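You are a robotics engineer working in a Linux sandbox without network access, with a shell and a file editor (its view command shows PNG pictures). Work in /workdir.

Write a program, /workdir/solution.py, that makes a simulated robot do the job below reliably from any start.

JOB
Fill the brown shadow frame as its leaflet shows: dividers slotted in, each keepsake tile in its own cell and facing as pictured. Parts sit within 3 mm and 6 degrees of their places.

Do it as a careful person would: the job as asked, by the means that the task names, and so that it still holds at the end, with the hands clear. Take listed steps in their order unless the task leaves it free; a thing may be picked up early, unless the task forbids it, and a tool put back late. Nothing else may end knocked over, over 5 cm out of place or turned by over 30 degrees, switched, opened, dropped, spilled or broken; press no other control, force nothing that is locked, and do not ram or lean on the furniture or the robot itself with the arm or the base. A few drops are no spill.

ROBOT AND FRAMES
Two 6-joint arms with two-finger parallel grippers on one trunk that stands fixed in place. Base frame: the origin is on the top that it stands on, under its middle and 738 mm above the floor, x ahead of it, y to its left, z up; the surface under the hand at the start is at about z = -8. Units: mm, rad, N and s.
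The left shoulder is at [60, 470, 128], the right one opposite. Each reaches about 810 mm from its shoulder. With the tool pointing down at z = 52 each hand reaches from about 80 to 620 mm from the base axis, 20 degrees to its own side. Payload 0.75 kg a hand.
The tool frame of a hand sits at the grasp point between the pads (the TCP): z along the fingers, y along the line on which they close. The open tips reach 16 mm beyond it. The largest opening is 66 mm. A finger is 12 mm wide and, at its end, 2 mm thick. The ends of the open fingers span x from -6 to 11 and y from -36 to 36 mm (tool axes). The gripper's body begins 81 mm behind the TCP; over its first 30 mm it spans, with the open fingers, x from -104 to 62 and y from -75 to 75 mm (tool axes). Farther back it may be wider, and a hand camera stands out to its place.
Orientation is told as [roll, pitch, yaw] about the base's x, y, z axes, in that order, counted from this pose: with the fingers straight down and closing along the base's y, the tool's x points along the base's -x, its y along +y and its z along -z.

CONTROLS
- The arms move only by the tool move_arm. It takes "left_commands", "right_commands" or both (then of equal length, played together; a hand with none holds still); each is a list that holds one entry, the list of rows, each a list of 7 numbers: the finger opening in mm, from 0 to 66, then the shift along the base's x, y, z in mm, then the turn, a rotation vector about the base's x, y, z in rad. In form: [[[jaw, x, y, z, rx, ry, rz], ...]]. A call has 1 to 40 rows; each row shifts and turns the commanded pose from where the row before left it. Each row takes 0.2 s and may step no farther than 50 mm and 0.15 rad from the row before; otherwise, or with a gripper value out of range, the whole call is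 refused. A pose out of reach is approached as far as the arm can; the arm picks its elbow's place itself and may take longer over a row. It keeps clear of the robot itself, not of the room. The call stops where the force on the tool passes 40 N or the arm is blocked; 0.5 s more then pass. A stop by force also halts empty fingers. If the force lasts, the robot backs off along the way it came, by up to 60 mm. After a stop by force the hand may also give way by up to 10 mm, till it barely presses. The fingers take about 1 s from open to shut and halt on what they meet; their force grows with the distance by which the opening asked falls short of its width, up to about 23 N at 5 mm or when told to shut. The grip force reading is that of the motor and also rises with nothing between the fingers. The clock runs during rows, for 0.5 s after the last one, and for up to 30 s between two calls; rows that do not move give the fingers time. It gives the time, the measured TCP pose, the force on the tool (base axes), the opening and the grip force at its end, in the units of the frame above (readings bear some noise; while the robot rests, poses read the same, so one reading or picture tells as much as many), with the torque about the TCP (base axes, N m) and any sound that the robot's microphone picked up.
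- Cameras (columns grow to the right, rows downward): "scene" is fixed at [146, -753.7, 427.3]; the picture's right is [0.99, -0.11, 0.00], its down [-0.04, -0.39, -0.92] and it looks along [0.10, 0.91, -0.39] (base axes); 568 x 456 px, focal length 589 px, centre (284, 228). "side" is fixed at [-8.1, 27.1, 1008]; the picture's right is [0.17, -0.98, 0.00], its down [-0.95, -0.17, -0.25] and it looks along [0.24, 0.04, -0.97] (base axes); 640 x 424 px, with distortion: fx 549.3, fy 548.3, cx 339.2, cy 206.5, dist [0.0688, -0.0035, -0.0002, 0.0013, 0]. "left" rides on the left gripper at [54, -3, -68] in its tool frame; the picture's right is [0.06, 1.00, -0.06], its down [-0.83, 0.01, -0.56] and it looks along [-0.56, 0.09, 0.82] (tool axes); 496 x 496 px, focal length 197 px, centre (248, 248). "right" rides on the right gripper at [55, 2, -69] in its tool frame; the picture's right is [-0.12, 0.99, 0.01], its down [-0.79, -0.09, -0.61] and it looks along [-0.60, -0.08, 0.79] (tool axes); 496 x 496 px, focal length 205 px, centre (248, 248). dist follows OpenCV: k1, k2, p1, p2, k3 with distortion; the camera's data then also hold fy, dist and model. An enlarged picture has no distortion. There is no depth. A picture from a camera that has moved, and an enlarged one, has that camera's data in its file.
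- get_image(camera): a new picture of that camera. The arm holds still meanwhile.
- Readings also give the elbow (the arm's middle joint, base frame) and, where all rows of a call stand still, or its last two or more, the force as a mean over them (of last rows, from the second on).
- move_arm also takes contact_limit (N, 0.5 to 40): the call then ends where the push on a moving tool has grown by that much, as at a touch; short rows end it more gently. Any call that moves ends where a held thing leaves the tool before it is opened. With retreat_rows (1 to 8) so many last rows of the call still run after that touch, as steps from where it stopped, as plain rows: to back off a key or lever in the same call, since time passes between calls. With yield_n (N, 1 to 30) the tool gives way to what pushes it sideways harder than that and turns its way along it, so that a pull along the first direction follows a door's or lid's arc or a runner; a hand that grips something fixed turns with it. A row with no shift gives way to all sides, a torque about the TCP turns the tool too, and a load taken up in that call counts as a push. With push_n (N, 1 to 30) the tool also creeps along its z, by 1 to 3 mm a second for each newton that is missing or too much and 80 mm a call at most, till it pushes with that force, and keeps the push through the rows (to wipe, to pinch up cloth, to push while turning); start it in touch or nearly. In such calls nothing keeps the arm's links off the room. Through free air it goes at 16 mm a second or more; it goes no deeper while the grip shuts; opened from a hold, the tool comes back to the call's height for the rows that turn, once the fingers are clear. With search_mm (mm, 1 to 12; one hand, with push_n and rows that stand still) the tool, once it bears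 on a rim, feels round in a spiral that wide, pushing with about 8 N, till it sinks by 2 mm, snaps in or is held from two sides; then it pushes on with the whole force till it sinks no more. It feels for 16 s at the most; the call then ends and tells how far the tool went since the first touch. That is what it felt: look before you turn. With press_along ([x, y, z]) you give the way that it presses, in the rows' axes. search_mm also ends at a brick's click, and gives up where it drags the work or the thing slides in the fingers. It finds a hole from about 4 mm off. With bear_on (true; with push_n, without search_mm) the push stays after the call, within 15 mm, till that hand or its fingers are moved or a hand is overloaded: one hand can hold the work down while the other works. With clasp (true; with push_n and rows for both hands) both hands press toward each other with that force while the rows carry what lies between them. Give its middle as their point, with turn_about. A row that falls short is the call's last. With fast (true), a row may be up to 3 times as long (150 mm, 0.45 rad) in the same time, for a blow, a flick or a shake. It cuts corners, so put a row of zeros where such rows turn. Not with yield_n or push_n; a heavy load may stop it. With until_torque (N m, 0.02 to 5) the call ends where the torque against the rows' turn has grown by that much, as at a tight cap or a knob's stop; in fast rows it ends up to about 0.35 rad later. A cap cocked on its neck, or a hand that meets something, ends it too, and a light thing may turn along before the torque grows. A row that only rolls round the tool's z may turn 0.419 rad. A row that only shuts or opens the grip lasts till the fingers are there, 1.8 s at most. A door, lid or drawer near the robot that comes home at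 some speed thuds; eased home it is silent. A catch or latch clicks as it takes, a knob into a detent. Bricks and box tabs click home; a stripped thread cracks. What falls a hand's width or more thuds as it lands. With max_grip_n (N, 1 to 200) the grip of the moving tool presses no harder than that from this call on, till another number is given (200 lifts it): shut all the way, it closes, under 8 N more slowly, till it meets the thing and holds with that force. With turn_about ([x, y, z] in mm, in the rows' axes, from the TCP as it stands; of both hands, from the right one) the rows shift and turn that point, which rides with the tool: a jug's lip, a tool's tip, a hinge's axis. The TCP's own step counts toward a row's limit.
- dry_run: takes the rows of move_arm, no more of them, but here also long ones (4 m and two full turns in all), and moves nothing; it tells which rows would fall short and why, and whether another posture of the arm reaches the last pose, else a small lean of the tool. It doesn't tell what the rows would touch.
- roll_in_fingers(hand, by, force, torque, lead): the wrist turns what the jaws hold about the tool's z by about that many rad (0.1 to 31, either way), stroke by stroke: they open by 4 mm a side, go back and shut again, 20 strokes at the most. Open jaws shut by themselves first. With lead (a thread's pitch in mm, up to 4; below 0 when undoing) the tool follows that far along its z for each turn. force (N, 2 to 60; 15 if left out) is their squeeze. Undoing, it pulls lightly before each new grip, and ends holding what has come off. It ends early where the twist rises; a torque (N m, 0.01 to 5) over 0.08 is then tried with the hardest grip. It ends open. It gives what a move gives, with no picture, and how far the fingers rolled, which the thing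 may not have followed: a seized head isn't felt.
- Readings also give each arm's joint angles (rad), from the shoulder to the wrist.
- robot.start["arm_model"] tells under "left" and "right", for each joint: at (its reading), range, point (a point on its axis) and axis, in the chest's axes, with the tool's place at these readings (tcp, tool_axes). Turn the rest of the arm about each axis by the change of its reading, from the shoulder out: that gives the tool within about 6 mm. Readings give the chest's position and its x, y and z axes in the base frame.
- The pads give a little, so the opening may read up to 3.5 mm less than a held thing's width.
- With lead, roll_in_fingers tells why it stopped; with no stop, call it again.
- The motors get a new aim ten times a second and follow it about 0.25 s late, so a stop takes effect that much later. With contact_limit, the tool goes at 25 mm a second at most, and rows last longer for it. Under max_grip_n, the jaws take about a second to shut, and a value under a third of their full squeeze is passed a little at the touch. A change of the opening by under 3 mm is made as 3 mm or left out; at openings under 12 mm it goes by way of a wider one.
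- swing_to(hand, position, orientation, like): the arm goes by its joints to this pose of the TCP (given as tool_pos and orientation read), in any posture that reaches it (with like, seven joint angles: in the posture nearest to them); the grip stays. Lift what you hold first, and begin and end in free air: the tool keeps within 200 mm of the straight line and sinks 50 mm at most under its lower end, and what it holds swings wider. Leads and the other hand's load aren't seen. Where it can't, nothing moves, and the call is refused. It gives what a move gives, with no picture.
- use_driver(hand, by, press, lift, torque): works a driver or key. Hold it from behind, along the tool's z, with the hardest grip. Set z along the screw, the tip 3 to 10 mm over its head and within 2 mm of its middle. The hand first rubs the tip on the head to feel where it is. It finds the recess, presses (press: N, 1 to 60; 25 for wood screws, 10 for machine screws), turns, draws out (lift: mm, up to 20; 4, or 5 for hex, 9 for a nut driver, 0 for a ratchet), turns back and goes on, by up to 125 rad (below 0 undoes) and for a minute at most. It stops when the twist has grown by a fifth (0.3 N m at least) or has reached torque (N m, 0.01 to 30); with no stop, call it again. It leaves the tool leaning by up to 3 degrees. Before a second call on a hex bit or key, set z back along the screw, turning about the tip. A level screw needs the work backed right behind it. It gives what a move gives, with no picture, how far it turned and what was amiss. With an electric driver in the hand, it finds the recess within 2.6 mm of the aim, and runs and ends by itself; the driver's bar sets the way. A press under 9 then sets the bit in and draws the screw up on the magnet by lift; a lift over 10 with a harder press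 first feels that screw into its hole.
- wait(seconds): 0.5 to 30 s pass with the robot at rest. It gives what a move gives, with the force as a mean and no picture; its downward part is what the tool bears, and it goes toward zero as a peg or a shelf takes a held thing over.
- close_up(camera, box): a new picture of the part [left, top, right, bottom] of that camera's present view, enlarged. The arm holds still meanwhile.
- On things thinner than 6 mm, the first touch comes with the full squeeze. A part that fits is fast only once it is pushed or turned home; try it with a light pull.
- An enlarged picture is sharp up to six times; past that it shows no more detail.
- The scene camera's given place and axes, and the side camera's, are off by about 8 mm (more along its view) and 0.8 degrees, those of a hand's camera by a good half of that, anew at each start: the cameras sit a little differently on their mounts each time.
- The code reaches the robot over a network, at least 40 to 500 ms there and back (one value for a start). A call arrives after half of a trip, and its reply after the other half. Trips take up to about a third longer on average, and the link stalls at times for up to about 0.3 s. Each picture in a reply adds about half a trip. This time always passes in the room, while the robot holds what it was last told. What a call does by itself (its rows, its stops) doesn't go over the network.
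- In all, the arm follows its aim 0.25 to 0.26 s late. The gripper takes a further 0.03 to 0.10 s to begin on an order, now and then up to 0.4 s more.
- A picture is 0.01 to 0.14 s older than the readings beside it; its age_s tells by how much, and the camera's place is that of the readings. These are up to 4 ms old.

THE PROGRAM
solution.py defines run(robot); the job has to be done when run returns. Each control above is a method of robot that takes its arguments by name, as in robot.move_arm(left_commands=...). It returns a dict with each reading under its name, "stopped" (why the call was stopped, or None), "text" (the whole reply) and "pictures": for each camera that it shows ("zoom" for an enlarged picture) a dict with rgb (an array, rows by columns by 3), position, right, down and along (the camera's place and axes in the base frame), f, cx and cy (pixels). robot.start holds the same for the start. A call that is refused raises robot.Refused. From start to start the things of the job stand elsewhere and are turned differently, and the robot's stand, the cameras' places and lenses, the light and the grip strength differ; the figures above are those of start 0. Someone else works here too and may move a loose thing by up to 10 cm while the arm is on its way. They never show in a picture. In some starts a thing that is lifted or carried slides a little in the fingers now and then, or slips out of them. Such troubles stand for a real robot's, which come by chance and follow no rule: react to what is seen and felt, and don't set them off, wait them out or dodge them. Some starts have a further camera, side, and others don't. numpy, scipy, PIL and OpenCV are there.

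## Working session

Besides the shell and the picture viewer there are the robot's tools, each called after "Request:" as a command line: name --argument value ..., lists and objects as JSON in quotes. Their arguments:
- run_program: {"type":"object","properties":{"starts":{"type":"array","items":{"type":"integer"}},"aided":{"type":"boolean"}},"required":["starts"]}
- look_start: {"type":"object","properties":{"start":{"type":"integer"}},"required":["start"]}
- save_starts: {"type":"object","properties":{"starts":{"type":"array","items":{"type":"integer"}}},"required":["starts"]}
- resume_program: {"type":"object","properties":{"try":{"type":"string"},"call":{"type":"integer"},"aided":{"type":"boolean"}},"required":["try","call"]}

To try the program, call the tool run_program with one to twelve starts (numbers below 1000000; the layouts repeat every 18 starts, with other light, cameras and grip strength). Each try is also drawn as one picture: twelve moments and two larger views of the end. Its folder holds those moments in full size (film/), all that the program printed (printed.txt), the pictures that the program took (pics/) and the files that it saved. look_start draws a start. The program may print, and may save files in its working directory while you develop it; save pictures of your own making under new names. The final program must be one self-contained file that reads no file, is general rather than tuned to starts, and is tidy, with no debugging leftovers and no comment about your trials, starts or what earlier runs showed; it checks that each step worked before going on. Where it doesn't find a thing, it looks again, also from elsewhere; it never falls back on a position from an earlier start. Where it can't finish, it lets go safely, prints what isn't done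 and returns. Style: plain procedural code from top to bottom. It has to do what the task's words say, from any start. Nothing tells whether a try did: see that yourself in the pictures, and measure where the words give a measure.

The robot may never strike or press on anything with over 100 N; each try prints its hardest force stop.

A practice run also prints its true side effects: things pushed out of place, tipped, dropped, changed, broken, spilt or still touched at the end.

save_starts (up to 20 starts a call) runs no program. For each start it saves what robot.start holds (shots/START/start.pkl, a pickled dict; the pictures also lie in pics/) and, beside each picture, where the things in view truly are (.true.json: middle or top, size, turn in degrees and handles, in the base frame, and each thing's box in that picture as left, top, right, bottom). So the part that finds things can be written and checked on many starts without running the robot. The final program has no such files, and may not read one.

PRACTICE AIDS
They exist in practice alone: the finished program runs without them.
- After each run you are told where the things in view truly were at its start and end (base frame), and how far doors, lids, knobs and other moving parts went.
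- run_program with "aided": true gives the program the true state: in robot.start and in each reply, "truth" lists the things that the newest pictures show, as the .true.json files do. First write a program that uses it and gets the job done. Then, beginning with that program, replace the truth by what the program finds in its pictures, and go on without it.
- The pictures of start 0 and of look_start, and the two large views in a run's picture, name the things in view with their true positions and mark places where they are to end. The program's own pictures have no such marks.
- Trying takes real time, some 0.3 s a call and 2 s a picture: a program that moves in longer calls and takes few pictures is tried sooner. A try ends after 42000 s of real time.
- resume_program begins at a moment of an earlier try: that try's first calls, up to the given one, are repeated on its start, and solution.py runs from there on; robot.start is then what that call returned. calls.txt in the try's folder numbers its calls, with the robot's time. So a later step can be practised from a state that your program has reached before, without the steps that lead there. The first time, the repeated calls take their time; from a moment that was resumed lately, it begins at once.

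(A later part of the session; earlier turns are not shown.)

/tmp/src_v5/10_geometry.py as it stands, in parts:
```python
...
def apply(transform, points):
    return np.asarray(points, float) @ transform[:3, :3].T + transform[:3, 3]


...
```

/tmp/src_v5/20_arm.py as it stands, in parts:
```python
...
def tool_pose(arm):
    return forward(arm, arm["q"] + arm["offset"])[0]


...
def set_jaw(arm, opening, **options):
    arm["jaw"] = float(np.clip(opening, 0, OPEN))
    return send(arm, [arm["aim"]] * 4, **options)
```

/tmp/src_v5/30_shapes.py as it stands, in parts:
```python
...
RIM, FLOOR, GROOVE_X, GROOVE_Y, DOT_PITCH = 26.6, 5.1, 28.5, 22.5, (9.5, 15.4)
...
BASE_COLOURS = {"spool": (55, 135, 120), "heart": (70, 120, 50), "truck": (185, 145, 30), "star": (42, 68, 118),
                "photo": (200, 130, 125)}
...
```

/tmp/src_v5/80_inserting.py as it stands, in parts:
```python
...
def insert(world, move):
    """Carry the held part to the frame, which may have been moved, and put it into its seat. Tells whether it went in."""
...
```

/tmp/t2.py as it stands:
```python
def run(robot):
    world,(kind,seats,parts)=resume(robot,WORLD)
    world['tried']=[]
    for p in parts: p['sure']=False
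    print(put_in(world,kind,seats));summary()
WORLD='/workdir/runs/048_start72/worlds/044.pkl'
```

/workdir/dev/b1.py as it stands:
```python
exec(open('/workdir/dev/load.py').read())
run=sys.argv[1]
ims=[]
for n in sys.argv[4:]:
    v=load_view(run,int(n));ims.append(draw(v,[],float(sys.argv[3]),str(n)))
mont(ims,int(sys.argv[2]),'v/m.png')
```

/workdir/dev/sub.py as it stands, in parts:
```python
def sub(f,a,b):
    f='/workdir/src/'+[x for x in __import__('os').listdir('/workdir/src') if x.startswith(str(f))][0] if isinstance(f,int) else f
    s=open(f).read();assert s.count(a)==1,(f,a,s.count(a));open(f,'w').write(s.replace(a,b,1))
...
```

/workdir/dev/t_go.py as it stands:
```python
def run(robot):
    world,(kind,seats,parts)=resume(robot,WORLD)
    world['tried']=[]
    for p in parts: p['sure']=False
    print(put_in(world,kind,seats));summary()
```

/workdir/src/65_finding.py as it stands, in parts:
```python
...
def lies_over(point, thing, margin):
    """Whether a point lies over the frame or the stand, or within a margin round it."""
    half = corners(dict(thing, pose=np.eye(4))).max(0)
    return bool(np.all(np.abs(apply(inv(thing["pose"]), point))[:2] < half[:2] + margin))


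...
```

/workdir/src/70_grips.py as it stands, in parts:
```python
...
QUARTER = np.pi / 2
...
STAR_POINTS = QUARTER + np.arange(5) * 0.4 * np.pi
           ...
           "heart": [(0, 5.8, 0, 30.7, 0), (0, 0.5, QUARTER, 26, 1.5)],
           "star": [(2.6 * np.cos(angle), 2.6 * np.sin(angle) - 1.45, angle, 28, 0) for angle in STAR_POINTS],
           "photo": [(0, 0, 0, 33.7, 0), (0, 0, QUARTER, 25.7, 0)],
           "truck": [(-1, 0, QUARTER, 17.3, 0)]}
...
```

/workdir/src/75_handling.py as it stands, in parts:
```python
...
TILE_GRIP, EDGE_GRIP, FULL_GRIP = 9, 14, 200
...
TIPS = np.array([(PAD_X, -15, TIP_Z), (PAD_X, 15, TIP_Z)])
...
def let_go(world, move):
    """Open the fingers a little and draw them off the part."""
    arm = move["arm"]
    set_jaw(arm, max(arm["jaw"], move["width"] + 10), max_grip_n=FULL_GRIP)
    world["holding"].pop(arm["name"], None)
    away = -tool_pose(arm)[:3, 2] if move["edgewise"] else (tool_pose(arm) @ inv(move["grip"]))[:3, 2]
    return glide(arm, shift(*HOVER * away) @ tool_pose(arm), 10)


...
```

```bash
cd /workdir && cat src/40_vision.py; cat build.py dev/sub.py dev/load.py
```

```text
# ---------------------------------------------------------------- pictures and model fitting
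# A view is a picture with its camera's pose; a thing is a shape with a pose and a scale.


def make_view(picture, camera):
    rgb = np.asarray(picture["rgb"], np.float32)
    return dict(f=picture["f"], centre=np.array([picture["cx"], picture["cy"]]) - 0.5, pose=camera,
                image=cv2.GaussianBlur(rgb, (0, 0), 0.8), clear=np.ones(rgb.shape[:2], np.uint8))


def pixels(view, points):
    local = apply(inv(view["pose"]), points)
    return view["centre"] + view["f"] * local[..., :2] / np.maximum(local[..., 2:], 1.0)


def rays(view, uv):
    local = np.concatenate([(uv - view["centre"]) / view["f"], np.ones_like(uv[..., :1])], -1)
    return unit(local @ view["pose"][:3, :3].T)


def sample(image, uv, border=cv2.BORDER_REPLICATE):
    return cv2.remap(image, np.clip(uv, -9, 9999).astype(np.float32), None, cv2.INTER_LINEAR, borderMode=border)


def is_clear(view, uv):
    """Which of these pixels lie in the picture and are not hidden by the fingers."""
    padded = np.pad(view["clear"][3:-3, 3:-3], 3)
    u, v = (np.clip(uv[..., k], 0, padded.shape[1 - k] - 1).round().astype(int) for k in (0, 1))
    return padded[v, u] > 0


def tones(rgb):
    """Brightness and two opponent colours on a log scale: differences don't change with exposure or colour cast."""
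    r, g, b = np.moveaxis(np.log(np.asarray(rgb, np.float32) + 25), -1, 0)
    return np.stack([(r + g + b) / 6, (r - b) * 0.707, (2 * g - r - b) * 0.408], -1)


def plane_picture(view, plane, xs, ys):
    """What the view shows on a grid in a plane (rows follow ys), and where that is visible."""
    x, y = np.meshgrid(xs, ys)
    uv = pixels(view, apply(plane, np.stack([x, y, 0 * x], -1)))
    return sample(view["image"], uv), is_clear(view, uv)


def placement(thing):
    return thing["pose"] @ np.diag([thing["scale"]] * 3 + [1])


def corners(thing):
    points = [apply(p["frame"], np.c_[p["from"], np.full(len(p["from"]), z)]) for p in thing["shape"] for z in p["z"]]
    return apply(placement(thing), np.vstack(points))


def middle_of(thing):
    return apply(placement(thing), (0, 0, DIVIDER_HEIGHT / 2))


def is_flat(thing):
    """Whether a thing is a divider that has fallen over or leans on something, rather than one that stands or is held up."""
    return bool(thing["kind"] in HALF_LENGTH and lean_of(thing["pose"]) > 0.35 and thing["pose"][2, 3] < 80)


def cast(things, eye, directions):
    """Distance and expected colour along rays from the eye; where no thing is met, the table's colour."""
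    depth = np.full(len(directions), np.inf)
    colour = np.tile(np.array(TABLE, float), (len(directions), 1))
    for thing, part in ((thing, part) for thing in things for part in thing["shape"]):
        local = inv(placement(thing) @ part["frame"])
        origin, ways = apply(local, eye), directions @ local[:3, :3].T + 1e-12
        low = (np.r_[part["from"].min(0), part["z"][0]] - origin) / ways
        high = (np.r_[part["from"].max(0), part["z"][1]] - origin) / ways
        near = np.flatnonzero(np.minimum(low, high).max(1) <= np.maximum(low, high).min(1))
        if not len(near):
            continue
        way, side, start = ways[near], part["to"] - part["from"], part["from"] - origin[:2]
        cross = way[:, :1] * side[:, 1] - way[:, 1:2] * side[:, 0] + 1e-15
        far = (start[:, 0] * side[:, 1] - start[:, 1] * side[:, 0]) / cross
        along = (start[:, 0] * way[:, 1:2] - start[:, 1] * way[:, :1]) / cross
        crossed, z = (along >= 0) & (along < 1), origin[2] + far * way[:, 2:]
        to_side = np.where(crossed & (far > 0) & (z >= part["z"][0]) & (z <= part["z"][1]), far, np.inf)
        to_cap = np.minimum(low[near, 2], high[near, 2])
        on_cap = ((crossed & (far > to_cap[:, None])).sum(1) % 2 == 1) & (to_cap > 0)
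        met = side[to_side.argmin(1)]
        normal = np.where(on_cap[:, None], (0, 0, 1), unit(np.c_[met[:, 1], -met[:, 0], np.zeros(len(met))]))
        upward = -np.sign((normal * way).sum(1)) * (normal @ unit(local[:3, 2]))
        shade = np.where(on_cap[:, None], part["cap"], part["side"]) * (0.55 + 0.45 * np.clip(upward, 0, 1))[:, None]
        distance = np.where(on_cap, to_cap, to_side.min(1))
        first = distance < depth[near]
        depth[near[first]], colour[near[first]] = distance[first], shade[first]
    return depth, colour


def visible_edges(view, thing, others):
    """Points on the thing's edges that the view shows, their normals in the picture and the tone step expected there."""
    edges = np.vstack([part["edges"] for part in thing["shape"]])
    points, ways = apply(placement(thing), edges[:, :3]), edges[:, 3:] @ thing["pose"][:3, :3].T
    eye, uv = view["pose"][:3, 3], pixels(view, points)
    along, distance = pixels(view, points + 0.1 * ways) - uv, norm(points - eye, axis=1)
    kept = np.flatnonzero(is_clear(view, uv) & (norm(along, axis=1) * distance > 0.025 * view["f"]))
    normals = unit(along[kept])[:, ::-1] * (-1, 1)
    beside = np.vstack([uv[kept] + normals * k for k in (-1.2, -0.02, 0.02, 1.2)])
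    depth, colour = cast([thing] + list(others), eye, rays(view, beside))
    depth, tone = depth.reshape(4, len(kept)), tones(colour).reshape(4, len(kept), 3)
    steps = np.diff(tone, axis=0)
    sizes = norm(steps, axis=2)
    good = (depth[1:3].max(0) > distance[kept] - 0.3) & (sizes[1] > 0.05) & (sizes[0] + sizes[2] < 0.05)
    view["kept"] = kept[good]  # DEV
    return points[kept[good]], normals[good], steps[1][good]


def accord(thing, step, expected):
    """How far tone steps go the expected way. A tile is known by its colours, whichever way light and shadow fall."""
    parts = step * unit(expected)
    return parts[..., 1:].sum(-1) + (np.abs(parts[..., 0]) if thing.get("kind") in BASE_COLOURS else parts[..., 0])


def edge_candidates(view, thing, uv, normals, expected, reach):
    """Edges in the picture along each normal: their offsets, and how well each agrees with the expected step."""
    offsets = np.arange(-reach - 2, reach + 3)
    line, across = uv[:, None] + normals[:, None] * offsets[:, None], normals[:, None, ::-1] * (-1, 1)
    rgb = sum(sample(view["image"], line + across * k) for k in (-1.5, 0, 1.5)) / 3
    tone = tones(rgb)
    step = (tone[:, 2:] - tone[:, :-2])[:, 1:-1]
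    size = norm(step, axis=2)
    agreement = np.clip(accord(thing, unit(step), expected[:, None]), 0, 1) ** 2 * size ** 2 / (size ** 2 + 0.05 ** 2)
    slope = norm(rgb[:, 2:] - rgb[:, :-2], axis=2)
    a, b, c = slope[:, :-2], slope[:, 1:-1], slope[:, 2:]
    peak = (b > a) & (b >= c)
    return offsets[2:-2] + peak * 0.5 * (a - c) / np.minimum(a - 2 * b + c, -1e-6), agreement * peak


def edge_terms(view, thing, others, spread):
    """Edge points, how their pixels move per mm, and the candidates found for them."""
    points, normals, expected = visible_edges(view, thing, others)
    if len(points) < 4:
        return None
    uv = pixels(view, points)
    rates = np.stack([((pixels(view, points + 0.01 * e) - uv) * normals).sum(1) / 0.01 for e in np.eye(3)], 1)
    return (points, rates) + edge_candidates(view, thing, uv, normals, expected, int(3 * spread) + 2)


def fit(views, thing, others, doubt, spread=8.0, axes=None):
    """Move a thing till its edges lie on those in the views.

    doubt says how far it may be off: three shifts and three turns, about the given axes or else its own.
    The result's "score" is the share of its visible edges that were found.
    """
    thing = dict(thing, score=0.0, count=0)
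    axes = np.eye(4) if axes is None else inv(thing["pose"]) @ axes
    prior, total = np.diag(1 / np.square(doubt)), np.zeros(6)
    for spread in np.geomspace(spread, 0.8, int(2.5 * np.log(spread)) + 2):
        terms = [term for term in (edge_terms(view, thing, others, spread) for view in views) if term]
        if not terms:
            return dict(thing, score=0.0, count=0)
        points, rates, offsets, agreement = (np.vstack(column) for column in zip(*terms))
        turn, pivot = (thing["pose"] @ axes)[:3, :3], (thing["pose"] @ axes)[:3, 3]
        jacobian, step = np.c_[rates @ turn, np.cross(points - pivot, rates) @ turn], np.zeros(6)
        for _ in range(8):
            pull = agreement * np.exp(-0.5 * ((offsets - (jacobian @ step)[:, None]) / spread) ** 2)
            found = pull.sum(1)
            aim, weight = (pull * offsets).sum(1) / (found + 1e-9), found / (found + 0.15) / (2 * spread) ** 2
            information = jacobian.T @ (jacobian * weight[:, None]) + prior
            step = np.linalg.solve(information, jacobian.T @ (weight * aim) - prior @ total)
        total += step
        thing.update(pose=nudged(thing["pose"], np.r_[turn @ step[:3], turn @ step[3:]], pivot),
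                     score=float(np.mean(found > 0.12)), count=len(found), spread=np.sqrt(np.diag(inv(information))))
    return thing


def match(views, thing, others, motions, width):
    """How well the thing's edges meet steps about width mm wide in the views, after each of several motions."""
    total, count = np.zeros(len(motions)), 0
    for view in views:
        points, normals, expected = visible_edges(view, thing, others)
        points, normals, expected = (a[::len(a) // 250 + 1] for a in (points, normals, expected))
        if len(points) < 4:
            continue
        size = max(1.2, width * view["f"] / norm(points.mean(0) - view["pose"][:3, 3]))
        tone = tones(cv2.GaussianBlur(view["image"], (0, 0), size / 2))
        uv = pixels(view, points @ np.swapaxes(motions[:, :3, :3], 1, 2) + motions[:, None, :3, 3])
        step = sample(tone, uv + size * normals) - sample(tone, uv - size * normals)
        likeness = accord(thing, step, expected) / (norm(step, axis=2) + 0.3 * norm(expected, axis=1))
        total += (likeness * np.abs(likeness) * is_clear(view, uv)).sum(1)
        count += len(points)
    return total / max(count, 1)


def search(views, thing, others, reach, turn, width, axes):
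    """The thing, shifted and turned in the x-y plane of the axes to where it matches the views best."""
    radius = norm(corners(thing) - axes[:3, 3], axis=1).max()
    xs, ys = (np.linspace(-far, far, 2 * int(far / width) + 1) for far in np.broadcast_to(reach, 2))
    turns = np.linspace(-turn, turn, 2 * int(np.ceil(0.6 * turn * radius / width)) + 1)
    slides = axes @ np.array([shift(x, y, 0) for x, y in grid(xs, ys)])
    motions = np.vstack([slides @ spin(0, 0, angle) @ inv(axes) for angle in turns])
    return dict(thing, pose=motions[match(views, thing, others, motions, width).argmax()] @ thing["pose"])


def locate(views, thing, others, doubt, reach, turn, axes=None):
    """Fit a thing from where it is expected and from the best place nearby; the better fit counts."""
    axes = shift(*thing["pose"][:3, 3]) if axes is None else axes
    width = max(0.7, np.min(reach) / 9)
    spread = np.clip(1.5 * width * views[0]["f"] / norm(thing["pose"][:3, 3] - views[0]["pose"][:3, 3]), 3, 14)
    fits = [fit(views, search(views, thing, others, reach, turn, width, axes), others, doubt, spread, axes)]
    if fits[0]["score"] < 0.93:
        fits.append(fit(views, thing, others, doubt, max(spread, 6), axes))
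        fits.append(fit(views, search(views, fits[0], others, 6, 0.02, 1.0, axes), others, doubt, 5, axes))
    return max(fits, key=lambda found: found["score"])


def hide_hands(view, arm):
    """Mark what the hand's own fingers and the other arm cover as not clear."""
    def fingers(hand):
        return [apply(tool_pose(hand), np.vstack([finger_points(hand["opening"], side, back) for back in (0, 65)]))
                for side in (-1, 1)]

    ring = np.c_[arc(0, 0, 1.1), np.zeros(20)] @ view["pose"][:3, :3].T
    other = fingers(arm["other"]) + [ball[:3] + ball[3] * ring for ball in balls(arm["other"], arm["other"]["q"])]
    roots = [apply(tool_pose(arm), grid((-25, 19), side * (arm["opening"] / 2 + np.array([8, 150])), (-50, -29))) for side in (-1, 1)]
    for block in fingers(arm) + roots + [block for block in other if apply(inv(view["pose"]), block)[:, 2].min() > 10]:
        hull = cv2.convexHull(pixels(view, block).clip(-9000, 9000).astype(np.int32))
        cv2.fillConvexPoly(view["clear"], hull, 0)
        cv2.polylines(view["clear"], [hull], True, 0, int(view["f"] / 60) + 6)


def look(arm, points=None, margin=12):
    """A picture from the arm's camera, enlarged round the given points."""
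    lens = arm["lens"]
    size = np.array(lens["rgb"].shape[1::-1])
    middle, half = size / 2, size / 2
    if points is not None:
        whole = dict(f=lens["f"], centre=np.array([lens["cx"], lens["cy"]]), pose=tool_pose(arm) @ arm["mount"])
        uv = np.clip(pixels(whole, points), 0, size)
        half = size * np.clip(((np.ptp(uv, axis=0) / 2 + margin) / size).max(), 1 / 12, 0.5)
        middle = np.clip((uv.min(0) + uv.max(0)) / 2, half, size - half)
    box = np.r_[middle - half, middle + half].round().astype(int).tolist()
    picture = arm["robot"].close_up(camera=arm["name"], box=box)["pictures"]["zoom"]
    arm["q"] = inverse(arm, camera_pose(picture) @ inv(arm["told_mount"]), arm["q"])
    view = dict(make_view(picture, tool_pose(arm) @ arm["mount"]), q=arm["q"], arm=arm["name"])
    hide_hands(view, arm)
    keep_view(view, picture)  # DEV
    return view


def facing(arm, eye, target, yaw, half=0):
    """The tool pose that puts the camera at eye and shows the target ahead of the fingers, with so much room round it."""
    turn, way = rot((0, 0, yaw)) @ DOWN, np.subtract(target, eye)
    top = arm["mount"][:3, :3] @ (0, -arm["lens"]["cy"], arm["lens"]["f"])
    angle = np.clip(np.arctan2(top[0], top[2]) - np.arctan2(half, norm(way)), -0.36, -0.13)
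    now, wanted = turn @ (np.sin(angle), 0, np.cos(angle)), unit(way)
    turn = rot(unit(np.cross(now, wanted)) * np.arccos(np.clip(now @ wanted, -1, 1))) @ turn
    return pose(turn, eye - turn @ arm["mount"][:3, 3])
import glob,sys,re
mode=sys.argv[1];out=[]
for f in sorted(glob.glob('/workdir/src/*.py')):
    s=open(f).read()
    if mode=='final': s=''.join(l for l in s.splitlines(True) if not l.rstrip().endswith('# DEV'))
    out.append(s.strip('\n')+'\n')
    if '10_' in f and mode!='final': out.append(open('/workdir/dev/head.py').read())
if mode not in('final','dev'): out.append(open(mode).read())
s='\n\n'.join(out);compile(s,'solution.py','exec');open('/workdir/solution.py','w').write(s)
def sub(f,a,b):
    f='/workdir/src/'+[x for x in __import__('os').listdir('/workdir/src') if x.startswith(str(f))][0] if isinstance(f,int) else f
    s=open(f).read();assert s.count(a)==1,(f,a,s.count(a));open(f,'w').write(s.replace(a,b,1))
def between(f,a,b,new):
    f='/workdir/src/'+[x for x in __import__('os').listdir('/workdir/src') if x.startswith(str(f))][0]
    s=open(f).read();i=s.index(a);j=s.index(b,i) if b else len(s);open(f,'w').write(s[:i]+new+s[j:])
import glob,sys
sys.path[:0]=['/workdir','/workdir/dev']
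from mont import mont
for f in sorted(glob.glob('/workdir/src/*.py')):
    exec(compile(open(f).read(),f,'exec'))
    if '10_' in f: exec(open('/workdir/dev/head.py').read())
def log(*a): print(*a)
def shapefit(groups,maker,par,sps=(8,5,3,2,1.2,.8),doubt=(5,5,5,.1,.1,.1)):
    names=list(par)
    E=lambda sh:np.vstack([p['edges'] for p in sh])[:,:3]
    for sp in sps:
        H=np.eye(len(names))*sp*sp*2;b=np.zeros(len(names));rs=[]
        sh=maker(**par);P0=E(sh);dP=[(E(maker(**{**par,k:par[k]+1e-6}))-P0)/1e-6 for k in names]
        for vs,th,others in groups:
            th['shape']=sh;th.update(fit(vs,th,others,doubt,sp));A=[];B=[];Y=[]
            for v in vs:
                t=edge_terms(v,th,others,sp)
                if not t: continue
                P,g,off,q=t;idx=v['kept']
                w=q*np.exp(-.5*(off/sp)**2);ws=w.sum(1);y=(w*off).sum(1)/(ws+1e-9);wt=np.sqrt(ws/(ws+.15));R=th['pose'][:3,:3]
                A.append(np.c_[g@R,np.cross(P-th['pose'][:3,3],g)@R]*wt[:,None]);Y.append(y*wt)
                B.append(np.stack([((x[idx]@R.T*th['scale'])*g).sum(1) for x in dP],1)*wt[:,None])
            if not A: continue
            A=np.vstack(A+[np.diag(1/np.array(doubt))]);B=np.vstack(B+[np.zeros((6,len(names)))]);Y=np.concatenate(Y+[np.zeros(6)])
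            B-=A@np.linalg.lstsq(A,B,rcond=None)[0]
            H+=B.T@B;b+=B.T@Y;rs.append(th['score'])
        x=np.linalg.solve(H,b)
        for k,d in zip(names,x): par[k]+=d
    print(np.round(rs,2),{k:round(float(v),2) for k,v in par.items()})
    return par
KN={'long divider':'long','short divider':'short','thread spool tile':'spool','heart tile':'heart','toy truck tile':'truck','star tile':'star','photo block tile':'photo','divider stand':'stand','shadow frame':'frame','frame leaflet':'leaflet'}
RUNS=sorted(glob.glob('/workdir/runs/019_*')+glob.glob('/workdir/runs/020_*'))
def data(run):
    arms,fr,V,T=pickle.load(open(run+'/log.pkl','rb'))
    def lv(n,cal=True):
        v=load_view(run,n);a=arms[v['arm']]
        if cal: v['pose']=forward(a,v['q']+a['offset'])[0]@a['mount']
        return v
    TT={}
    for t in T: TT.setdefault(KN.get(t['name']),[]).append(t)
    return arms,fr,{KN.get(k,k):[lv(n) for n in v] for k,v in V.items()},TT,lv
def load_world(run,n):
    f=[f for f in sorted(glob.glob(run+'/worlds/*.pkl')) if int(f[-7:-4])<=n][-1]
    return pickle.load(open(f,'rb'))
class Fake:
    def __init__(s,n): s.start=pickle.load(open(f'/workdir/shots/{n}/start.pkl','rb'))
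```

```bash
cd /workdir && ls runs/056_start105 && cat dev/head.py && grep -n "== pick" runs/056_start105/log.txt | head -20 && cat dev/callno.py && tail -5 runs/056_start105/calls.txt
```

```text
calls.txt
film
film.png
log.txt
pics
printed.txt
solution.py
views
worlds
import pickle, time
STAT=[]
np.set_printoptions(suppress=True,linewidth=200,precision=2)
def log(*a): print(*a,file=open('log.txt','a'))
def draw(v,things,k=1.5,text=None):
    im=np.clip(v['image'],0,255).astype(np.uint8);im[v['clear']==0,0]+=25
    im=cv2.resize(im,None,fx=k,fy=k,interpolation=cv2.INTER_CUBIC)
    for i,th in enumerate(things):
        P,n,d=visible_edges(v,th,[o for o in things if o is not th])
        for u in (pixels(v,P)+.5)*k-.5: cv2.circle(im,(int(u[0]*16),int(u[1]*16)),16,[(0,255,0),(255,0,255),(0,255,255)][min(i,2)],-1,cv2.LINE_AA,4)
    if text: cv2.putText(im,text,(4,im.shape[0]-8),0,.6,(255,255,0),2)
    return im
NV=[0]
def keep_view(view,picture):
    import os
    os.makedirs('views',exist_ok=True);NV[0]+=1;view['n']=NV[0]
    pickle.dump(dict(view,image=cv2.imencode('.jpg',picture['rgb'],[cv2.IMWRITE_JPEG_QUALITY,97,cv2.IMWRITE_JPEG_SAMPLING_FACTOR,cv2.IMWRITE_JPEG_SAMPLING_FACTOR_444])[1],clear=cv2.imencode('.png',view['clear'])[1]),open(f'views/{NV[0]:03d}.pkl','wb'))
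def load_view(run,n):
    v=pickle.load(open(f'{run}/views/{n:03d}.pkl','rb'))
    v['image']=cv2.GaussianBlur(cv2.imdecode(v['image'],1).astype(np.float32),(0,0),.8);v['clear']=cv2.imdecode(v['clear'],0);return v
STEPS=[]
def d6(a,b=np.eye(4)):
    d=inv(b)@a;return np.r_[d[:3,3],np.degrees(rotvec(d[:3,:3]))]
def save(name,v,things,k=1.5): cv2.imwrite(name+'.jpg',draw(v,things,k,name)[:,:,::-1])
def summary():
    L=open('log.txt').read().split('\n');o=[]
    for l in L:
        if l.startswith('== pick'): o.append(' '+l.split()[2][:2]+l.split()[3][0].upper())
        elif l.startswith('  peck'): o.append('.')
        elif l.startswith('  sink') and l.split()[1]!='0': o.append('~')
        elif l.startswith('set down'): o.append('v')
        elif l.startswith('relocate'): o.append('r')
        elif l.startswith('seated?'): o.append('?')
        elif l[:3] in('STO','DRY','HEA'): o.append('['+l[:40]+']')
    print(''.join(o)[:600],'pics',NV[0],'cpu',round(time.process_time()))
def dump(world,extra=None):
    import os,copy
    os.makedirs('worlds',exist_ok=True)
    arms=list(world['arms'].values());keep=[(a['robot'],a['lens']) for a in arms]
    for a in arms: a['robot']=None;a['lens']=dict(a['lens'],rgb=np.zeros(np.shape(a['lens']['rgb'])[:2]+(0,)))
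    pickle.dump((world,extra),open(f'worlds/{NV[0]:03d}.pkl','wb'))
    for a,k in zip(arms,keep): a['robot'],a['lens']=k
def resume(robot,path):
    world,extra=pickle.load(open(path,'rb'))
    for a in world['arms'].values(): a['robot']=robot
    return world,extra
def truth(robot,cam='scene',key='divider'):
    r=robot.get_image(camera=cam)
    return [(t['name'][:9],t['centre'],t['yaw'],t['tilt']) for t in r.get('truth',[]) if key in t['name']]
def TR(arm): return ''
29:== pick short left 6.6 [-33.81   0.    23.15   0.    14.32   0.  ]
37:== pick short left 0.4 [ -3.7    0.    24.56   0.     0.   180.  ]
44:== pick long left 0.4 [ -3.7    0.    24.56   0.     0.   180.  ]
63:== pick long left 0.1 [ -3.7    0.    24.56   0.     0.   180.  ]
82:== pick short left 0.0 [ -3.7    0.    24.56   0.     0.   180.  ]
100:== pick short left 0.2 [ -3.7    0.    24.56   0.     0.   180.  ]
121:== pick heart right 0.2 [  0.     2.01  36.48   0.     0.   -90.  ]
140:== pick spool right 0.1 [ 0.    3.7  43.37  0.    0.   90.  ]
164:== pick truck left 0.3 [ 2.72  0.   37.96  0.    0.    0.  ]
184:== pick photo right 0.1 [ 0.    3.7  36.48  0.    0.   90.  ]
191:== pick photo left 0.3 [ 3.7   0.   36.48  0.    0.    0.  ]
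210:== pick star left 1.2 [  0.37   1.13  36.9   22.44  -0.   178.6 ]
import sys,glob
run=sys.argv[1];L=[l.split() for l in open(run+'/calls.txt')];c=[l[0] for l in L if l[-1]=='close_up']
print({f[-7:-4]:int(c[int(f[-7:-4])-1]) for f in sorted(glob.glob(run+'/worlds/*'))})
1857 2889.0 s dry_run
1858 2891.4 s move_arm
1859 2891.6 s close_up
1860 2898.1 s dry_run
1861 2902.1 s move_arm
```

```bash
cd /workdir && sed -n 206,250p runs/056_start105/log.txt | cut -c1-220; python3 dev/callno.py runs/056_start105; cat dev/go.sh; ls dev
```

```text
    frame 111 0.9 627 [ 0.59 -0.81 -0.98 -0.53 -0.28 -0.18]
seated? photo 110 [0.82 0.82 0.83 0.83] [ 0.49  0.85 -0.13 -0.11 -0.48 -0.09]
tile star 112 (0.96, 335, array([361.06, -50.  ,  -8.26,   0.05,   0.22, 144.36]))
  facing [3.66 0.96]
== pick star left 1.2 [  0.37   1.13  36.9   22.44  -0.   178.6 ]
hover 113 0.83 285 [-1.77 -0.27  0.42  0.06  0.82  0.07]
shut 26.7 27.6 [ 0.05 -0.33  0.03 -0.    0.   -0.  ]
    hold 114 [0.08 0.7 ] 181 [-1.91  0.61  3.92 -0.28 -0.1   3.79]
    frame 115 0.79 269 [-0.43 -1.8  -1.89  0.16 -0.24 -0.06]
    frame 116 0.78 170 [-0.43 -0.24  0.11 -0.22  0.26 -0.16]
    hold 116 [0.77 0.79] 173 [ 0.15 -0.23 -0.06 -0.45 -0.25  0.14]
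  sight [-0.67 -0.88 26.81  0.33 -0.08  0.44] held [-1.97  0.61  3.96 -0.28 -0.04  3.79]
  peck [0. 0.] 2 [ 0.41  0.13 24.92  0.12  0.01 -0.19]
    frame 117 0.7 116 [ 0.17 -0.03 -0.23 -0.09 -0.08  0.11]
    hold 117 [0.73 0.74] 142 [ 0.07 -0.28  0.05 -0.49 -0.02  0.33]
  sight [ 0.08 -0.69 16.66  0.23  0.16 -0.01] held [-1.97  0.61  3.96 -0.28 -0.04  3.79]
  sink 0 [-0.26 -0.61 10.39  0.29  0.27 -0.01] [ 0.4 -0.2  1.1]
  sink 0 [-0.19 -0.67  3.56  0.16  0.31  0.02] [-0.3  0.3  1. ]
  sink 0 [ 0.25  0.44 -0.36  0.27  0.21 -0.26] [0.5 0.8 3.7]
    frame 118 0.14 725 [ 4.75  1.47  1.26  0.07 -0.01 -0.33]
relocate frame 120 0.34268516302108765 0.1425233644859813 [-121.53    3.53    1.46   -0.05    0.09  -28.23]
relocate frame 120 0.32308363914489746 0.15879828326180256 [103.46  56.38   0.55   0.05  -0.03  12.48]
relocate frame 120 0.3111855089664459 0.08818011257035648 [-97.87 -45.44   0.83   0.03  -0.02  34.61]
relocate frame 121 0.32384636998176575 0.12126537785588752 [100.65  60.23  -0.15   0.05   0.11  14.16]
relocate frame 121 0.2954447865486145 0.23173277661795408 [-138.44    5.21    1.84    0.1     0.15  -34.91]
HEARD : thud, thud, thud
relocate frame 122 0.6127665042877197 0.88 [50.47 12.78  1.44 -0.14  0.02  4.64]
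    frame 123 0.79 816 [-0.89  0.63  0.3   0.21 -0.06  0.18]
    frame 124 0.79 770 [ 0.77 -0.81 -0.44 -0.36  0.07 -0.22]
seated? star 123 [0.24 0.29 0.28 0.06] [ 2.61 -1.19  2.32  0.13  3.45  2.34]
tile star 125 (0.29, 349, array([208.26, 122.63,  11.83,  -9.1 , -21.38, -55.61]))
tile star 134 (0.25, 333, array([ 207.58,  125.13,    5.65,   -2.44,    1.89, -146.93]))
tile star 135 (0.59, 269, array([ 229.6 ,   32.96,   -8.22,    0.67,    0.19, -169.13]))
tile star 136 (0.36, 219, array([ 357.86, -386.89,   -6.07,   -0.05,   -0.24,  130.62]))
tile star 137 None
no route left [356.09 116.66 277.2 ] [269.55 135.52 272.88]
no route right [ 343.61 -117.59  281.63] [ 258.5  -137.    279.97]
no route right [ 343.61 -117.59  281.63] [ 176.22 -126.33  264.66]
tile star 143 (0.27, 215, array([210.94, 129.31,  12.67,   3.57, -11.72, -78.72]))
tile star 144 (0.19, 243, array([ 355.48, -381.92,   -9.42,    0.02,    0.41,  113.51]))
tile star 145 (0.61, 267, array([229.75,  33.14,  -8.08,   0.18,  -0.7 ,  10.98]))
tile star 146 None
tile star 155 (0.27, 260, array([ 210.54,  126.79,   -5.93,    3.22,    3.72, -142.77]))
tile star 156 (0.61, 267, array([ 229.34,   32.94,   -8.02,    0.57,    0.11, -169.21]))
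tile star 157 (0.36, 217, array([ 357.25, -386.81,   -5.55,   -0.1 ,   -0.32,  130.67]))
{'031': 103, '036': 138, '041': 174, '050': 225, '059': 270, '067': 312, '076': 364, '084': 412, '093': 467, '101': 505, '104': 531, '112': 576, '146': 712, '170': 799, '191': 875, '212': 956, '236': 1043, '257': 1119, '278': 1200, '302': 1287, '323': 1363, '344': 1444, '368': 1531, '389': 1607, '410': 1688, '434': 1775, '455': 1851}
(cat /workdir/dev/t_go.py; echo "WORLD='/workdir/runs/$1/worlds/$2.pkl'") > /tmp/t2.py; python3 /workdir/build.py /tmp/t2.py
__pycache__
a1.py
a2.py
a3.py
a4.py
a5.py
a6.py
a7.py
a8.py
b1.py
b2.py
b3.py
b4.py
b5.py
b6.py
b7.py
b8.py
c1.py
c2.py
c3.py
c4.py
c5.py
callno.py
d1.py
d2.py
e1.py
e2.py
fmove.py
go.sh
head.py
judge.py
k0.py
l1.py
load.py
old_handling.py
p1.py
shapefit.py
sub.py
t_common.py
t_dry.py
t_e1.py
t_e2.py
t_e3.py
t_e4.py
t_go.py
t_p1.py
t_p2.py
t_p3.py
t_p4.py
t_p5.py
t_s1.py
t_survey.py
t_w1.py
t_w2.py
t_w3.py
t_w4.py
t_w5.py
undef.py
v0.py
w1.py
w2.py
w3.py
w4.py
w5.py
```

```bash
cd /workdir && for r in runs/056_* runs/048_*; do echo $r; grep -E "== pick (star|photo|heart|spool|truck)" $r/log.txt | cut -c9-90 | tr '\n' '|' | sed 's/  */ /g'; echo; done
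```

```text
runs/056_start101
heart right 1.8 [ 3.7 0.53 39.06 0. 0. 0. ]|heart left 0.2 [ 0. 2.45 39.06 0. 0. -90. ]|spool right 0.1 [ 0. -3.7 46.48 0. 0. -90. ]|truck right 0.2 [ -4.76 0. 40.65 0. 0. 180. ]|truck left 0.2 [ -4.76 0. 40.65 0. 0. 180. ]|photo left 0.5 [ -3.7 0. 39.06 0. 0. 180. ]|star right 0.2 [ 3.77 -4.2 39.06 0. 0. -72. ]|
runs/056_start102
heart right 1.3 [ -0. 5.27 36.49 11.24 -11.24 89.49]|spool right 0.0 [ 0. 3.7 42.88 0. 0. 90. ]|spool left 0.1 [ 0. 3.7 42.88 0. 0. 90. ]|spool left 0.3 [ 0. -3.7 42.88 0. 0. -90. ]|truck right 1.3 [ -0.6 -0. 37.95 22.44 -0. 178.6 ]|photo right 0.2 [ 0. 3.7 36.07 0. 0. 90. ]|star right 1.4 [ 0.37 1.12 36.49 22.44 -0. 178.6 ]|
runs/056_start103
heart right 0.8 [ 0. 2.1 37. 0. 0. -90. ]|spool right 1.9 [ 0.26 -0.26 44.42 16.85 -6.98 134.14]|truck right 1.4 [ 2.7 0. 38.5 0. 0. 0. ]|photo right 0.1 [ 0. 3.7 37. 0. 0. 90. ]|star left 0.3 [ 1.33 2.87 37. 0. 0. 108. ]|
runs/056_start104
heart right 0.1 [ 0. 2.56 39.67 0. 0. -90. ]|heart left 0.2 [ 0. 2.56 39.67 0. 0. -90. ]|spool left 0.1 [ 0. -3.7 47.22 0. 0. -90. ]|truck right 0.3 [ -4.78 0. 41.29 0. 0. 180. ]|photo right 0.3 [ -3.7 0. 39.67 0. 0. 180. ]|photo right 0.3 [ 0. 3.7 39.67 0. 0. 90. ]|star right 0.7 [ 3.7 1.24 39.67 0. 0. 0. ]|
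runs/056_start105
heart right 0.2 [ 0. 2.01 36.48 0. 0. -90. ]|spool right 0.1 [ 0. 3.7 43.37 0. 0. 90. ]|truck left 0.3 [ 2.72 0. 37.96 0. 0. 0. ]|photo right 0.1 [ 0. 3.7 36.48 0. 0. 90. ]|photo left 0.3 [ 3.7 0. 36.48 0. 0. 0. ]|star left 1.2 [ 0.37 1.13 36.9 22.44 -0. 178.6 ]|
runs/056_start110
heart right 0.6 [ 0. 2.21 37.62 0. 0. -90. ]|spool right 0.3 [ -3.7 0. 44.74 0. 0. 180. ]|spool left 0.2 [ 0. 3.7 44.74 0. 0. 90. ]|truck right 0.1 [ -4.72 0. 39.14 0. 0. 180. ]|photo right 0.1 [ -3.7 0. 37.62 0. 0. 180. ]|star right 1.5 [ 4.85 -7.83 36.2 9. 12.38 -71.6 ]|
runs/056_start90
heart right 1.2 [ 0. 9.53 37.15 0. 0. 90. ]|spool left 0.1 [ 0. -3.7 44.18 0. 0. -90. ]|spool right 0.1 [ 0. -3.7 44.18 0. 0. -90. ]|truck left 1.5 [ -0.63 -0. 39.07 22.44 -0. 178.6 ]|photo right 0.1 [ 3.7 0. 37.15 0. 0. 0. ]|star right 1.2 [ -0.37 1.16 37.57 0. -14.32 0. ]|
runs/056_start91
heart right 1.2 [ -0. 5.93 40.34 11.24 -11.24 89.49]|spool right 0.1 [ 0. 3.7 47.53 0. 0. 90. ]|truck right 0.2 [ 2.61 0. 41.56 0. 0. 0. ]|photo right 1.2 [ -0. -0.37 40.34 11.24 -11.24 89.49]|photo right 0.3 [ 0. 3.7 39.93 0. 0. 90. ]|star right 0.3 [-1.54 2.82 39.93 0. 0. 72. ]|
runs/056_start94
heart right 1.1 [ 0. -1.33 38.04 11.24 11.24 -89.49]|heart left 1.2 [ 0. -1.33 38.04 11.24 11.24 -89.49]|heart left 2.9 [ 0. -1.33 38.04 11.24 11.24 -89.49]|heart left 0.2 [ 0. 2.52 39.45 0. 0. -90. ]|spool right 0.6 [ -3.7 0. 46.95 0. 0. 180. ]|truck right 0.1 [ 2.63 0. 41.06 0. 0. 0. ]|photo right 0.2 [ 3.7 0. 39.45 0. 0. 0. ]|star right 0.1 [-1.51 2.83 39.45 0. 0. 72. ]|
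runs/056_start96
heart right 0.1 [ 0. 1.68 34.55 0. 0. -90. ]|heart right 0.2 [ 0. 1.68 34.55 0. 0. -90. ]|spool right 0.1 [ 0. -3.7 41.05 0. 0. -90. ]|truck right 0.2 [ 2.77 0. 35.94 0. 0. 0. ]|photo right 1.7 [ -0. 0.37 34.97 -11.24 -11.24 -89.49]|star right 2.2 [-10.92 1.07 30.82 -44.53 0. 174.4 ]|star right 0.2 [ 3.7 1.07 34.55 0. 0. 0. ]|
runs/056_start98
heart right 1.1 [ 0. 2.07 36.83 0. 0. -90. ]|spool right 0.1 [ 0. 3.7 43.79 0. 0. 90. ]|truck right 0.3 [ 2.71 0. 38.32 0. 0. 0. ]|photo right 0.0 [ 0. -3.7 36.83 0. 0. -90. ]|star right 0.2 [ -3.6 -4.16 36.83 -0. -0. -108. ]|
runs/056_start99
heart right 0.2 [ 0. 9.11 34.72 0. 0. 90. ]|spool left 0.2 [ -3.7 0. 41.25 0. 0. 180. ]|truck right 0.2 [ 2.77 0. 36.12 0. 0. 0. ]|truck left 0.2 [ 2.77 0. 36.12 0. 0. 0. ]|photo right 0.3 [ 0. 3.7 34.72 0. 0. 90. ]|star right 1.4 [ 0.37 1.07 35.13 22.44 -0. 178.6 ]|
runs/048_start72

runs/048_start73
heart right 1.2 [ -0. 5.92 40.33 11.24 -11.24 89.49]|spool right 0.1 [ 0. -3.7 47.52 0. 0. -90. ]|truck right 0.2 [ 2.61 0. 41.55 0. 0. 0. ]|photo right 1.2 [ -0. -0.37 40.33 11.24 -11.24 89.49]|star right 0.3 [-1.54 2.82 39.92 0. 0. 72. ]|
runs/048_start75
heart right 1.8 [ 3.7 0.48 35.44 0. 0. 0. ]|heart left 0.2 [ 0. 1.83 35.44 0. 0. -90. ]|spool right 0.1 [ 0. 3.7 42.12 0. 0. 90. ]|spool left 0.1 [ 3.7 0. 42.12 0. 0. 0. ]|truck right 1.9 [ 6.59 0. 35.46 0. 14.32 0. ]|photo right 0.1 [ -3.7 0. 35.44 0. 0. 180. ]|star right 1.2 [ 2.47 -0.97 35.86 13.49 -9.8 107.36]|
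runs/048_start76
heart right 1.8 [ 3.7 0.54 39.55 0. 0. 0. ]|heart left 1.2 [ -0. 6.61 39.96 -11.24 -11.24 -89.49]|spool right 0.7 [ 3.7 0. 47.07 0. 0. 0. ]|truck right 0.1 [ 2.63 0. 41.16 0. 0. 0. ]|photo right 0.2 [ 3.7 0. 39.55 0. 0. 0. ]|star right 0.1 [-1.51 2.82 39.55 0. 0. 72. ]|
runs/048_start79
heart right 1.2 [ -0. 5.58 38.33 11.24 -11.24 89.49]|spool right 0.1 [ 0. 3.7 45.1 0. 0. 90. ]|spool left 0.2 [ -3.7 0. 45.1 0. 0. 180. ]|truck right 1.3 [ -0.65 -0. 39.87 22.44 -0. 178.6 ]|photo right 0.2 [ 0. 3.7 37.91 0. 0. 90. ]|star right 1.3 [ 2.65 -1.02 38.33 13.49 -9.8 107.36]|
runs/048_start81
heart right 0.2 [ 0. 9.11 34.74 0. 0. 90. ]|spool left 0.2 [ -3.7 0. 41.28 0. 0. 180. ]|truck right 0.2 [ 2.77 0. 36.14 0. 0. 0. ]|truck left 0.2 [ 2.77 0. 36.14 0. 0. 0. ]|photo right 0.3 [ 0. 3.7 34.74 0. 0. 90. ]|star right 1.3 [ 0.37 1.07 35.16 22.44 -0. 178.6 ]|
runs/048_start82
heart right 0.2 [ 0. 9.12 34.77 0. 0. 90. ]|spool right 0.8 [ 0. 3.7 41.32 0. 0. 90. ]|spool left 0.2 [ 0. -3.7 41.32 0. 0. -90. ]|truck right 0.4 [ -4.63 0. 36.18 0. 0. 180. ]|photo right 0.1 [ -3.7 0. 34.77 0. 0. 180. ]|star right 0.1 [ 1.17 2.91 34.77 0. 0. 108. ]|
runs/048_start83
heart right 1.8 [ 3.7 0.53 39.06 0. 0. 0. ]|heart left 0.2 [ 0. 2.45 39.06 0. 0. -90. ]|spool right 0.1 [ 0. -3.7 46.48 0. 0. -90. ]|truck right 1.5 [ -0.69 -0. 41.06 22.44 -0. 178.6 ]|truck left 1.3 [ -0.69 -0. 41.06 22.44 -0. 178.6 ]|photo left 0.5 [ -3.7 0. 39.06 0. 0. 180. ]|star right 0.2 [ 3.77 -4.2 39.06 0. 0. -72. ]|
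runs/048_start85
heart right 0.8 [ 0. 2.1 37.03 0. 0. -90. ]|spool right 2.0 [ 0.26 -0.26 44.45 16.85 -6.98 134.14]|spool right 2.0 [ 0.26 -0.26 44.45 16.85 -6.98 134.14]|truck right 1.3 [ 2.7 0. 38.53 0. 0. 0. ]|truck right 1.6 [ 2.7 0. 38.53 0. 0. 0. ]|truck left 0.2 [ 2.7 0. 38.53 0. 0. 0. ]|photo right 0.1 [ 0. 3.7 37.03 0. 0. 90. ]|star left 0.3 [ 1.33 2.87 37.03 0. 0. 108. ]|
runs/048_start87
heart right 0.2 [ 0. 2.01 36.48 0. 0. -90. ]|spool right 0.1 [ 0. 3.7 43.37 0. 0. 90. ]|truck left 0.3 [ 2.72 0. 37.96 0. 0. 0. ]|photo right 0.1 [ 0. 3.7 36.48 0. 0. 90. ]|photo left 0.3 [ 3.7 0. 36.48 0. 0. 0. ]|star left 1.2 [ 0.37 1.13 36.9 22.44 -0. 178.6 ]|
runs/048_start88
heart right 0.6 [ 0. 1.73 34.85 0. 0. -90. ]|spool right 0.1 [ 0. 3.7 41.41 0. 0. 90. ]|spool left 0.2 [ 3.7 0. 41.41 0. 0. 0. ]|truck right 0.5 [ -4.64 0. 36.26 0. 0. 180. ]|photo right 5.6 [ -0. -4.42 34.67 22.46 -22.46 87.95]|photo right 0.1 [ 0. 3.7 34.85 0. 0. 90. ]|star left 0.2 [ 1.17 2.91 34.85 0. 0. 108. ]|
runs/048_start92
heart right 0.6 [ 0. 2.2 37.6 0. 0. -90. ]|spool right 0.1 [ 0. 3.7 44.72 0. 0. 90. ]|spool left 0.2 [ 0. 3.7 44.72 0. 0. 90. ]|truck left 0.1 [ 2.68 0. 39.13 0. 0. 0. ]|photo right 0.1 [ -3.7 0. 37.6 0. 0. 180. ]|star right 1.5 [ 4.85 -7.83 36.19 9. 12.38 -71.6 ]|
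```

```bash
cd /workdir && python3 - <<'E'
import sys;sys.path.insert(0,'dev')
from sub import *
sub(75,'''    """Open the fingers a little and draw them off the part."""
    arm = move["arm"]
    set_jaw(arm, max(arm["jaw"], move["width"] + 10), max_grip_n=FULL_GRIP)
''','''    """Open the fingers a little, the less the deeper they reach into a cell, and draw them off the part."""
    arm, spare = move["arm"], 10
    tip = apply(tool_pose(arm), TIPS.mean(0))
    if move["part"]["kind"] in BASE_COLOURS and lies_over(tip, world["frame"], 0):
        spare = np.clip(8 + tip[2] - world["table"] - RIM * world["scale"], 4, 10)
    set_jaw(arm, max(arm["jaw"], move["width"] + spare), max_grip_n=FULL_GRIP)
''')
sub(70,'''angle, 28, 0) for angle in STAR_POINTS],''','''angle, 28, 1.5 * np.sin(angle) ** 4)
                    for angle in STAR_POINTS],''')
sub(70,'''(0, 0, QUARTER, 25.7, 0)]''','''(0, 0, QUARTER, 25.7, 0.3)]''')
E
grep -h "^hover" runs/056_*/log.txt runs/048_*/log.txt runs/046_*/log.txt | python3 -c "
import sys,re
for l in sys.stdin:
    v=[float(x) for x in re.findall(r'-?\d+\.?\d*',l)]
    if abs(v[3])>6 or v[1]<0.6: print(l.strip())
"; grep -n "hover" runs/056_start110/log.txt
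```

```text
hover 93 0.0 263 [ 5.38  5.14  0.17 -0.02  0.02 -0.26]
hover 96 0.01 342 [-9.46 -4.09  0.5  -0.02 -0.03 -3.09]
hover 73 0.93 85 [23.98 -0.67  0.08 -0.    0.01  0.  ]
hover 115 0.05 348 [ 7.39  5.7   0.56 -0.03  0.04  0.4 ]
hover 48 0.37 129 [ 0.23 -0.55 -0.2  -0.24 -0.02 -0.38]
hover 75 0.0 261 [ 6.76  4.15  0.1   0.01  0.   -2.12]
hover 41 0.13 217 [-12.28   4.38   0.04   0.01   0.01  -1.15]
hover 32 0.58 316 [-1.7  -0.25  0.4   0.12 -0.05 -0.12]
hover 40 0.31 300 [ 6.24 -6.98  0.01 -0.07 -0.03  1.15]
hover 84 0.0 280 [-3.02 -7.64 -0.02  0.04 -0.03 -3.39]
hover 50 0.11 95 [-1.04  5.51 -0.13 -0.05 -0.01 -3.44]
hover 53 0.27 294 [-1.5   3.75  0.52 -2.19 -0.44  3.55]
hover 90 0.12 186 [ 0.49 -7.55 -2.69 -3.43  0.   -1.01]
hover 59 0.41 184 [ 0.01 -3.    0.03  0.03  0.    1.93]
hover 89 0.0 261 [-5.71 -7.1   0.03  0.01  0.05  2.42]
hover 111 0.0 347 [-2.94  6.5   0.53 -0.04 -0.04 -1.75]
hover 132 0.59 347 [-0.75  0.98 -0.15 -0.24  0.61 -0.01]
hover 48 0.39 124 [ 0.42 -0.59 -0.36  0.56 -0.27 -0.37]
hover 85 0.0 259 [ 4.25  7.3  -0.05  0.01  0.    2.66]
hover 62 0.26 276 [-1.45 -8.71  0.27  0.07 -0.01 -2.18]
hover 118 0.0 337 [ 6.75  1.33 -0.11 -0.   -0.02  2.59]
hover 109 0.0 306 [-4.23 -5.59 -0.29  0.04 -0.08 -1.38]
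29:hover 31 0.94 127 [ 0.95 -0.05  0.97 -0.05  0.02  0.07]
40:hover 36 0.72 219 [-0.51 -1.79 -1.14  3.94  0.58 -0.83]
48:hover 40 1.0 131 [ 0.33 -0.27  0.82 -0.    0.04  0.14]
54:hover 43 1.0 179 [ 0.02 -0.26 -0.54  0.16  0.26  0.06]
81:hover 55 0.72 210 [-0.12 -0.81 -0.04 -0.63  0.11  0.05]
88:hover 60 0.77 304 [ 0.22 -0.38 -0.77  0.07  0.03 -0.  ]
109:hover 64 0.74 236 [0.78 0.13 1.04 0.18 0.01 0.05]
128:hover 73 0.93 85 [23.98 -0.67  0.08 -0.    0.01  0.  ]
214:hover 106 1.0 186 [1.27 0.68 0.98 0.   0.01 0.04]
233:hover 114 0.84 134 [ 1.16  1.2   0.62 -0.25 -0.03  0.27]
270:hover 130 0.9 262 [ 0.66 -0.6  -0.21 -0.33  0.03  0.05]
302:hover 141 0.91 240 [-0.27 -0.58 -0.06  0.03  0.17  0.09]
309:hover 144 0.88 262 [-0.65  0.1   0.14  0.61 -0.18 -0.05]
329:hover 152 0.87 309 [-0.32 -0.5   0.84 -0.29 -0.03  0.06]
348:hover 160 0.94 327 [-0.19 -0.54  0.49 -0.08  0.16  0.04]
367:hover 168 0.97 201 [-0.18  0.28  0.42  0.09  0.11  0.05]
```

```bash
cd /workdir && for f in runs/0[345]*/log.txt; do grep -H "^hover" $f; done | python3 -c "
import sys,re
n=0
for l in sys.stdin:
    a,b=l.split(':',1);n+=1
    v=[float(x) for x in re.findall(r'-?\d+\.?\d*',b)]
    if abs(v[3])>5 and v[1]>0.45: print(l.strip())
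print(n)
"; sed -n 118,150p runs/056_start110/log.txt | cut -c1-200; python3 dev/b1.py runs/056_start110 2 1.0 72 73
```

```text
runs/044_start55/log.txt:hover 45 0.89 217 [ 5.09  2.71  1.73 -0.04  0.08  0.33]
runs/044_start59/log.txt:hover 92 0.47 99 [23.95 -2.1   0.09  0.   -0.01 -0.11]
runs/044_start59/log.txt:hover 124 0.46 270 [22.45  6.56 -0.11 -7.31 -1.08  0.06]
runs/044_start59/log.txt:hover 142 0.71 288 [28.74  7.86  3.92 -2.02 -0.06 -0.17]
runs/044_start61/log.txt:hover 52 0.83 162 [ 5.94  0.26  0.57 -0.   -0.03 -0.16]
runs/046_start69/log.txt:hover 41 0.97 212 [ 5.16 -0.25  0.47  0.01 -0.18 -0.08]
runs/046_start77/log.txt:hover 47 0.64 222 [ 5.31  0.    3.58  0.26 -0.25 -0.04]
runs/056_start105/log.txt:hover 51 0.98 216 [ 5.45 -1.21  1.23 -0.01 -0.01 -0.41]
runs/056_start110/log.txt:hover 73 0.93 85 [23.98 -0.67  0.08 -0.    0.01  0.  ]
727
    frame 69 0.98 249 [ 0.11  0.19 -0.02 -0.05  0.    0.02]
    frame 70 0.95 700 [ 0.24 -0.47  0.17  0.11  0.2   0.09]
    hold 69 [0.75 0.74] 530 [ 0.08 -0.02  0.43 -0.03 -0.    0.05]
  sight [-0.02  0.03 16.16 -0.13  0.12 -0.12] held [-0.75 -0.08 -1.34  0.01  0.13  0.15]
  sink 0 [-0.22  0.25  7.84 -0.16  0.07  0.29] [ 0.1 -0.1  0.6]
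  sink 0 [-0.84 -0.21  0.12 -0.16  0.07  0.28] [-0.1 -0.1  0.8]
    frame 71 0.89 988 [ 0.56 -0.05  0.12 -0.   -0.    0.05]
    frame 72 0.93 988 [ 1.22 -0.13 -0.57 -0.27  0.11  0.04]
seated? long 71 [0.97 0.97 0.97 0.97] [-0.43  0.04 -0.36  0.45 -0.04  0.09]
== pick short left 1.1 [  0.37  -0.    25.72  22.44  -0.   178.6 ]
hover 73 0.93 85 [23.98 -0.67  0.08 -0.    0.01  0.  ]
shut 2.7 3.1 [-0.12  0.14  0.19  0.    0.   -0.  ]
    frame 74 0.96 471 [-0.11  0.07 -0.2   0.04  0.01 -0.1 ]
    frame 75 0.93 319 [-0.28 -0.08 -0.19  0.04 -0.13 -0.  ]
    frame 76 0.93 591 [1.1  0.06 0.08 0.09 0.09 0.13]
    hold 75 [0.35 0.36] 383 [-7.65 -0.19  0.3  -0.15 -0.49  0.16]
  sight [-6.47  0.45 28.73 -0.28 -0.54 -0.11] held [-7.49 -0.19  0.46 -0.15 -0.49  0.16]
  peck [0. 0.] 1 [ 0.24 -0.09 25.24 -0.39  0.1  -0.13]
    frame 77 0.94 353 [ 0.05 -0.06 -0.09 -0.35 -0.01  0.02]
    frame 78 0.93 612 [ 1.21  0.17 -0.    0.44 -0.05  0.1 ]
    hold 77 [0.19 0.43] 372 [ 1.63 -0.08  0.3  -0.14  2.2   0.08]
  sight [ 1.59  0.72 18.96 -0.18  2.73 -0.19] held [-5.86 -0.27  0.77 -0.29  1.71  0.24]
  peck [0. 0.] 1 [-0.42 -0.23 24.71  0.02 -0.12 -0.09]
    frame 79 0.93 254 [ 0.49  0.31  0.22  0.25  0.   -0.03]
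    frame 80 0.93 613 [ 0.99  0.08 -0.22  0.18 -0.03  0.13]
    hold 79 [0.32 0.43] 386 [ 1.27 -0.03  0.2  -0.12  0.95  0.14]
  sight [ 0.41  1.04 21.14  0.41  0.93  0.1 ] held [-4.59 -0.29  0.94 -0.41  2.66  0.38]
  peck [0. 0.] 3 [-0.16  0.32 25.13  0.12  0.11  0.1 ]
    frame 81 0.93 233 [-0.   -0.02 -0.05 -0.02  0.01  0.  ]
    frame 82 0.92 614 [ 1.26  0.31 -0.06  0.21 -0.03  0.1 ]
    hold 81 [0.21 0.46] 375 [-0.54 -0.19  0.24 -0.39  3.27  0.21]
  sight [-0.67  0.65 17.87 -0.13  3.6   0.28] held [-5.11 -0.48  1.21 -0.81  5.93  0.58]
  peck [0.6 0. ] 5 [ 0.8   0.1  24.71 -0.1  -0.07 -0.17]
```

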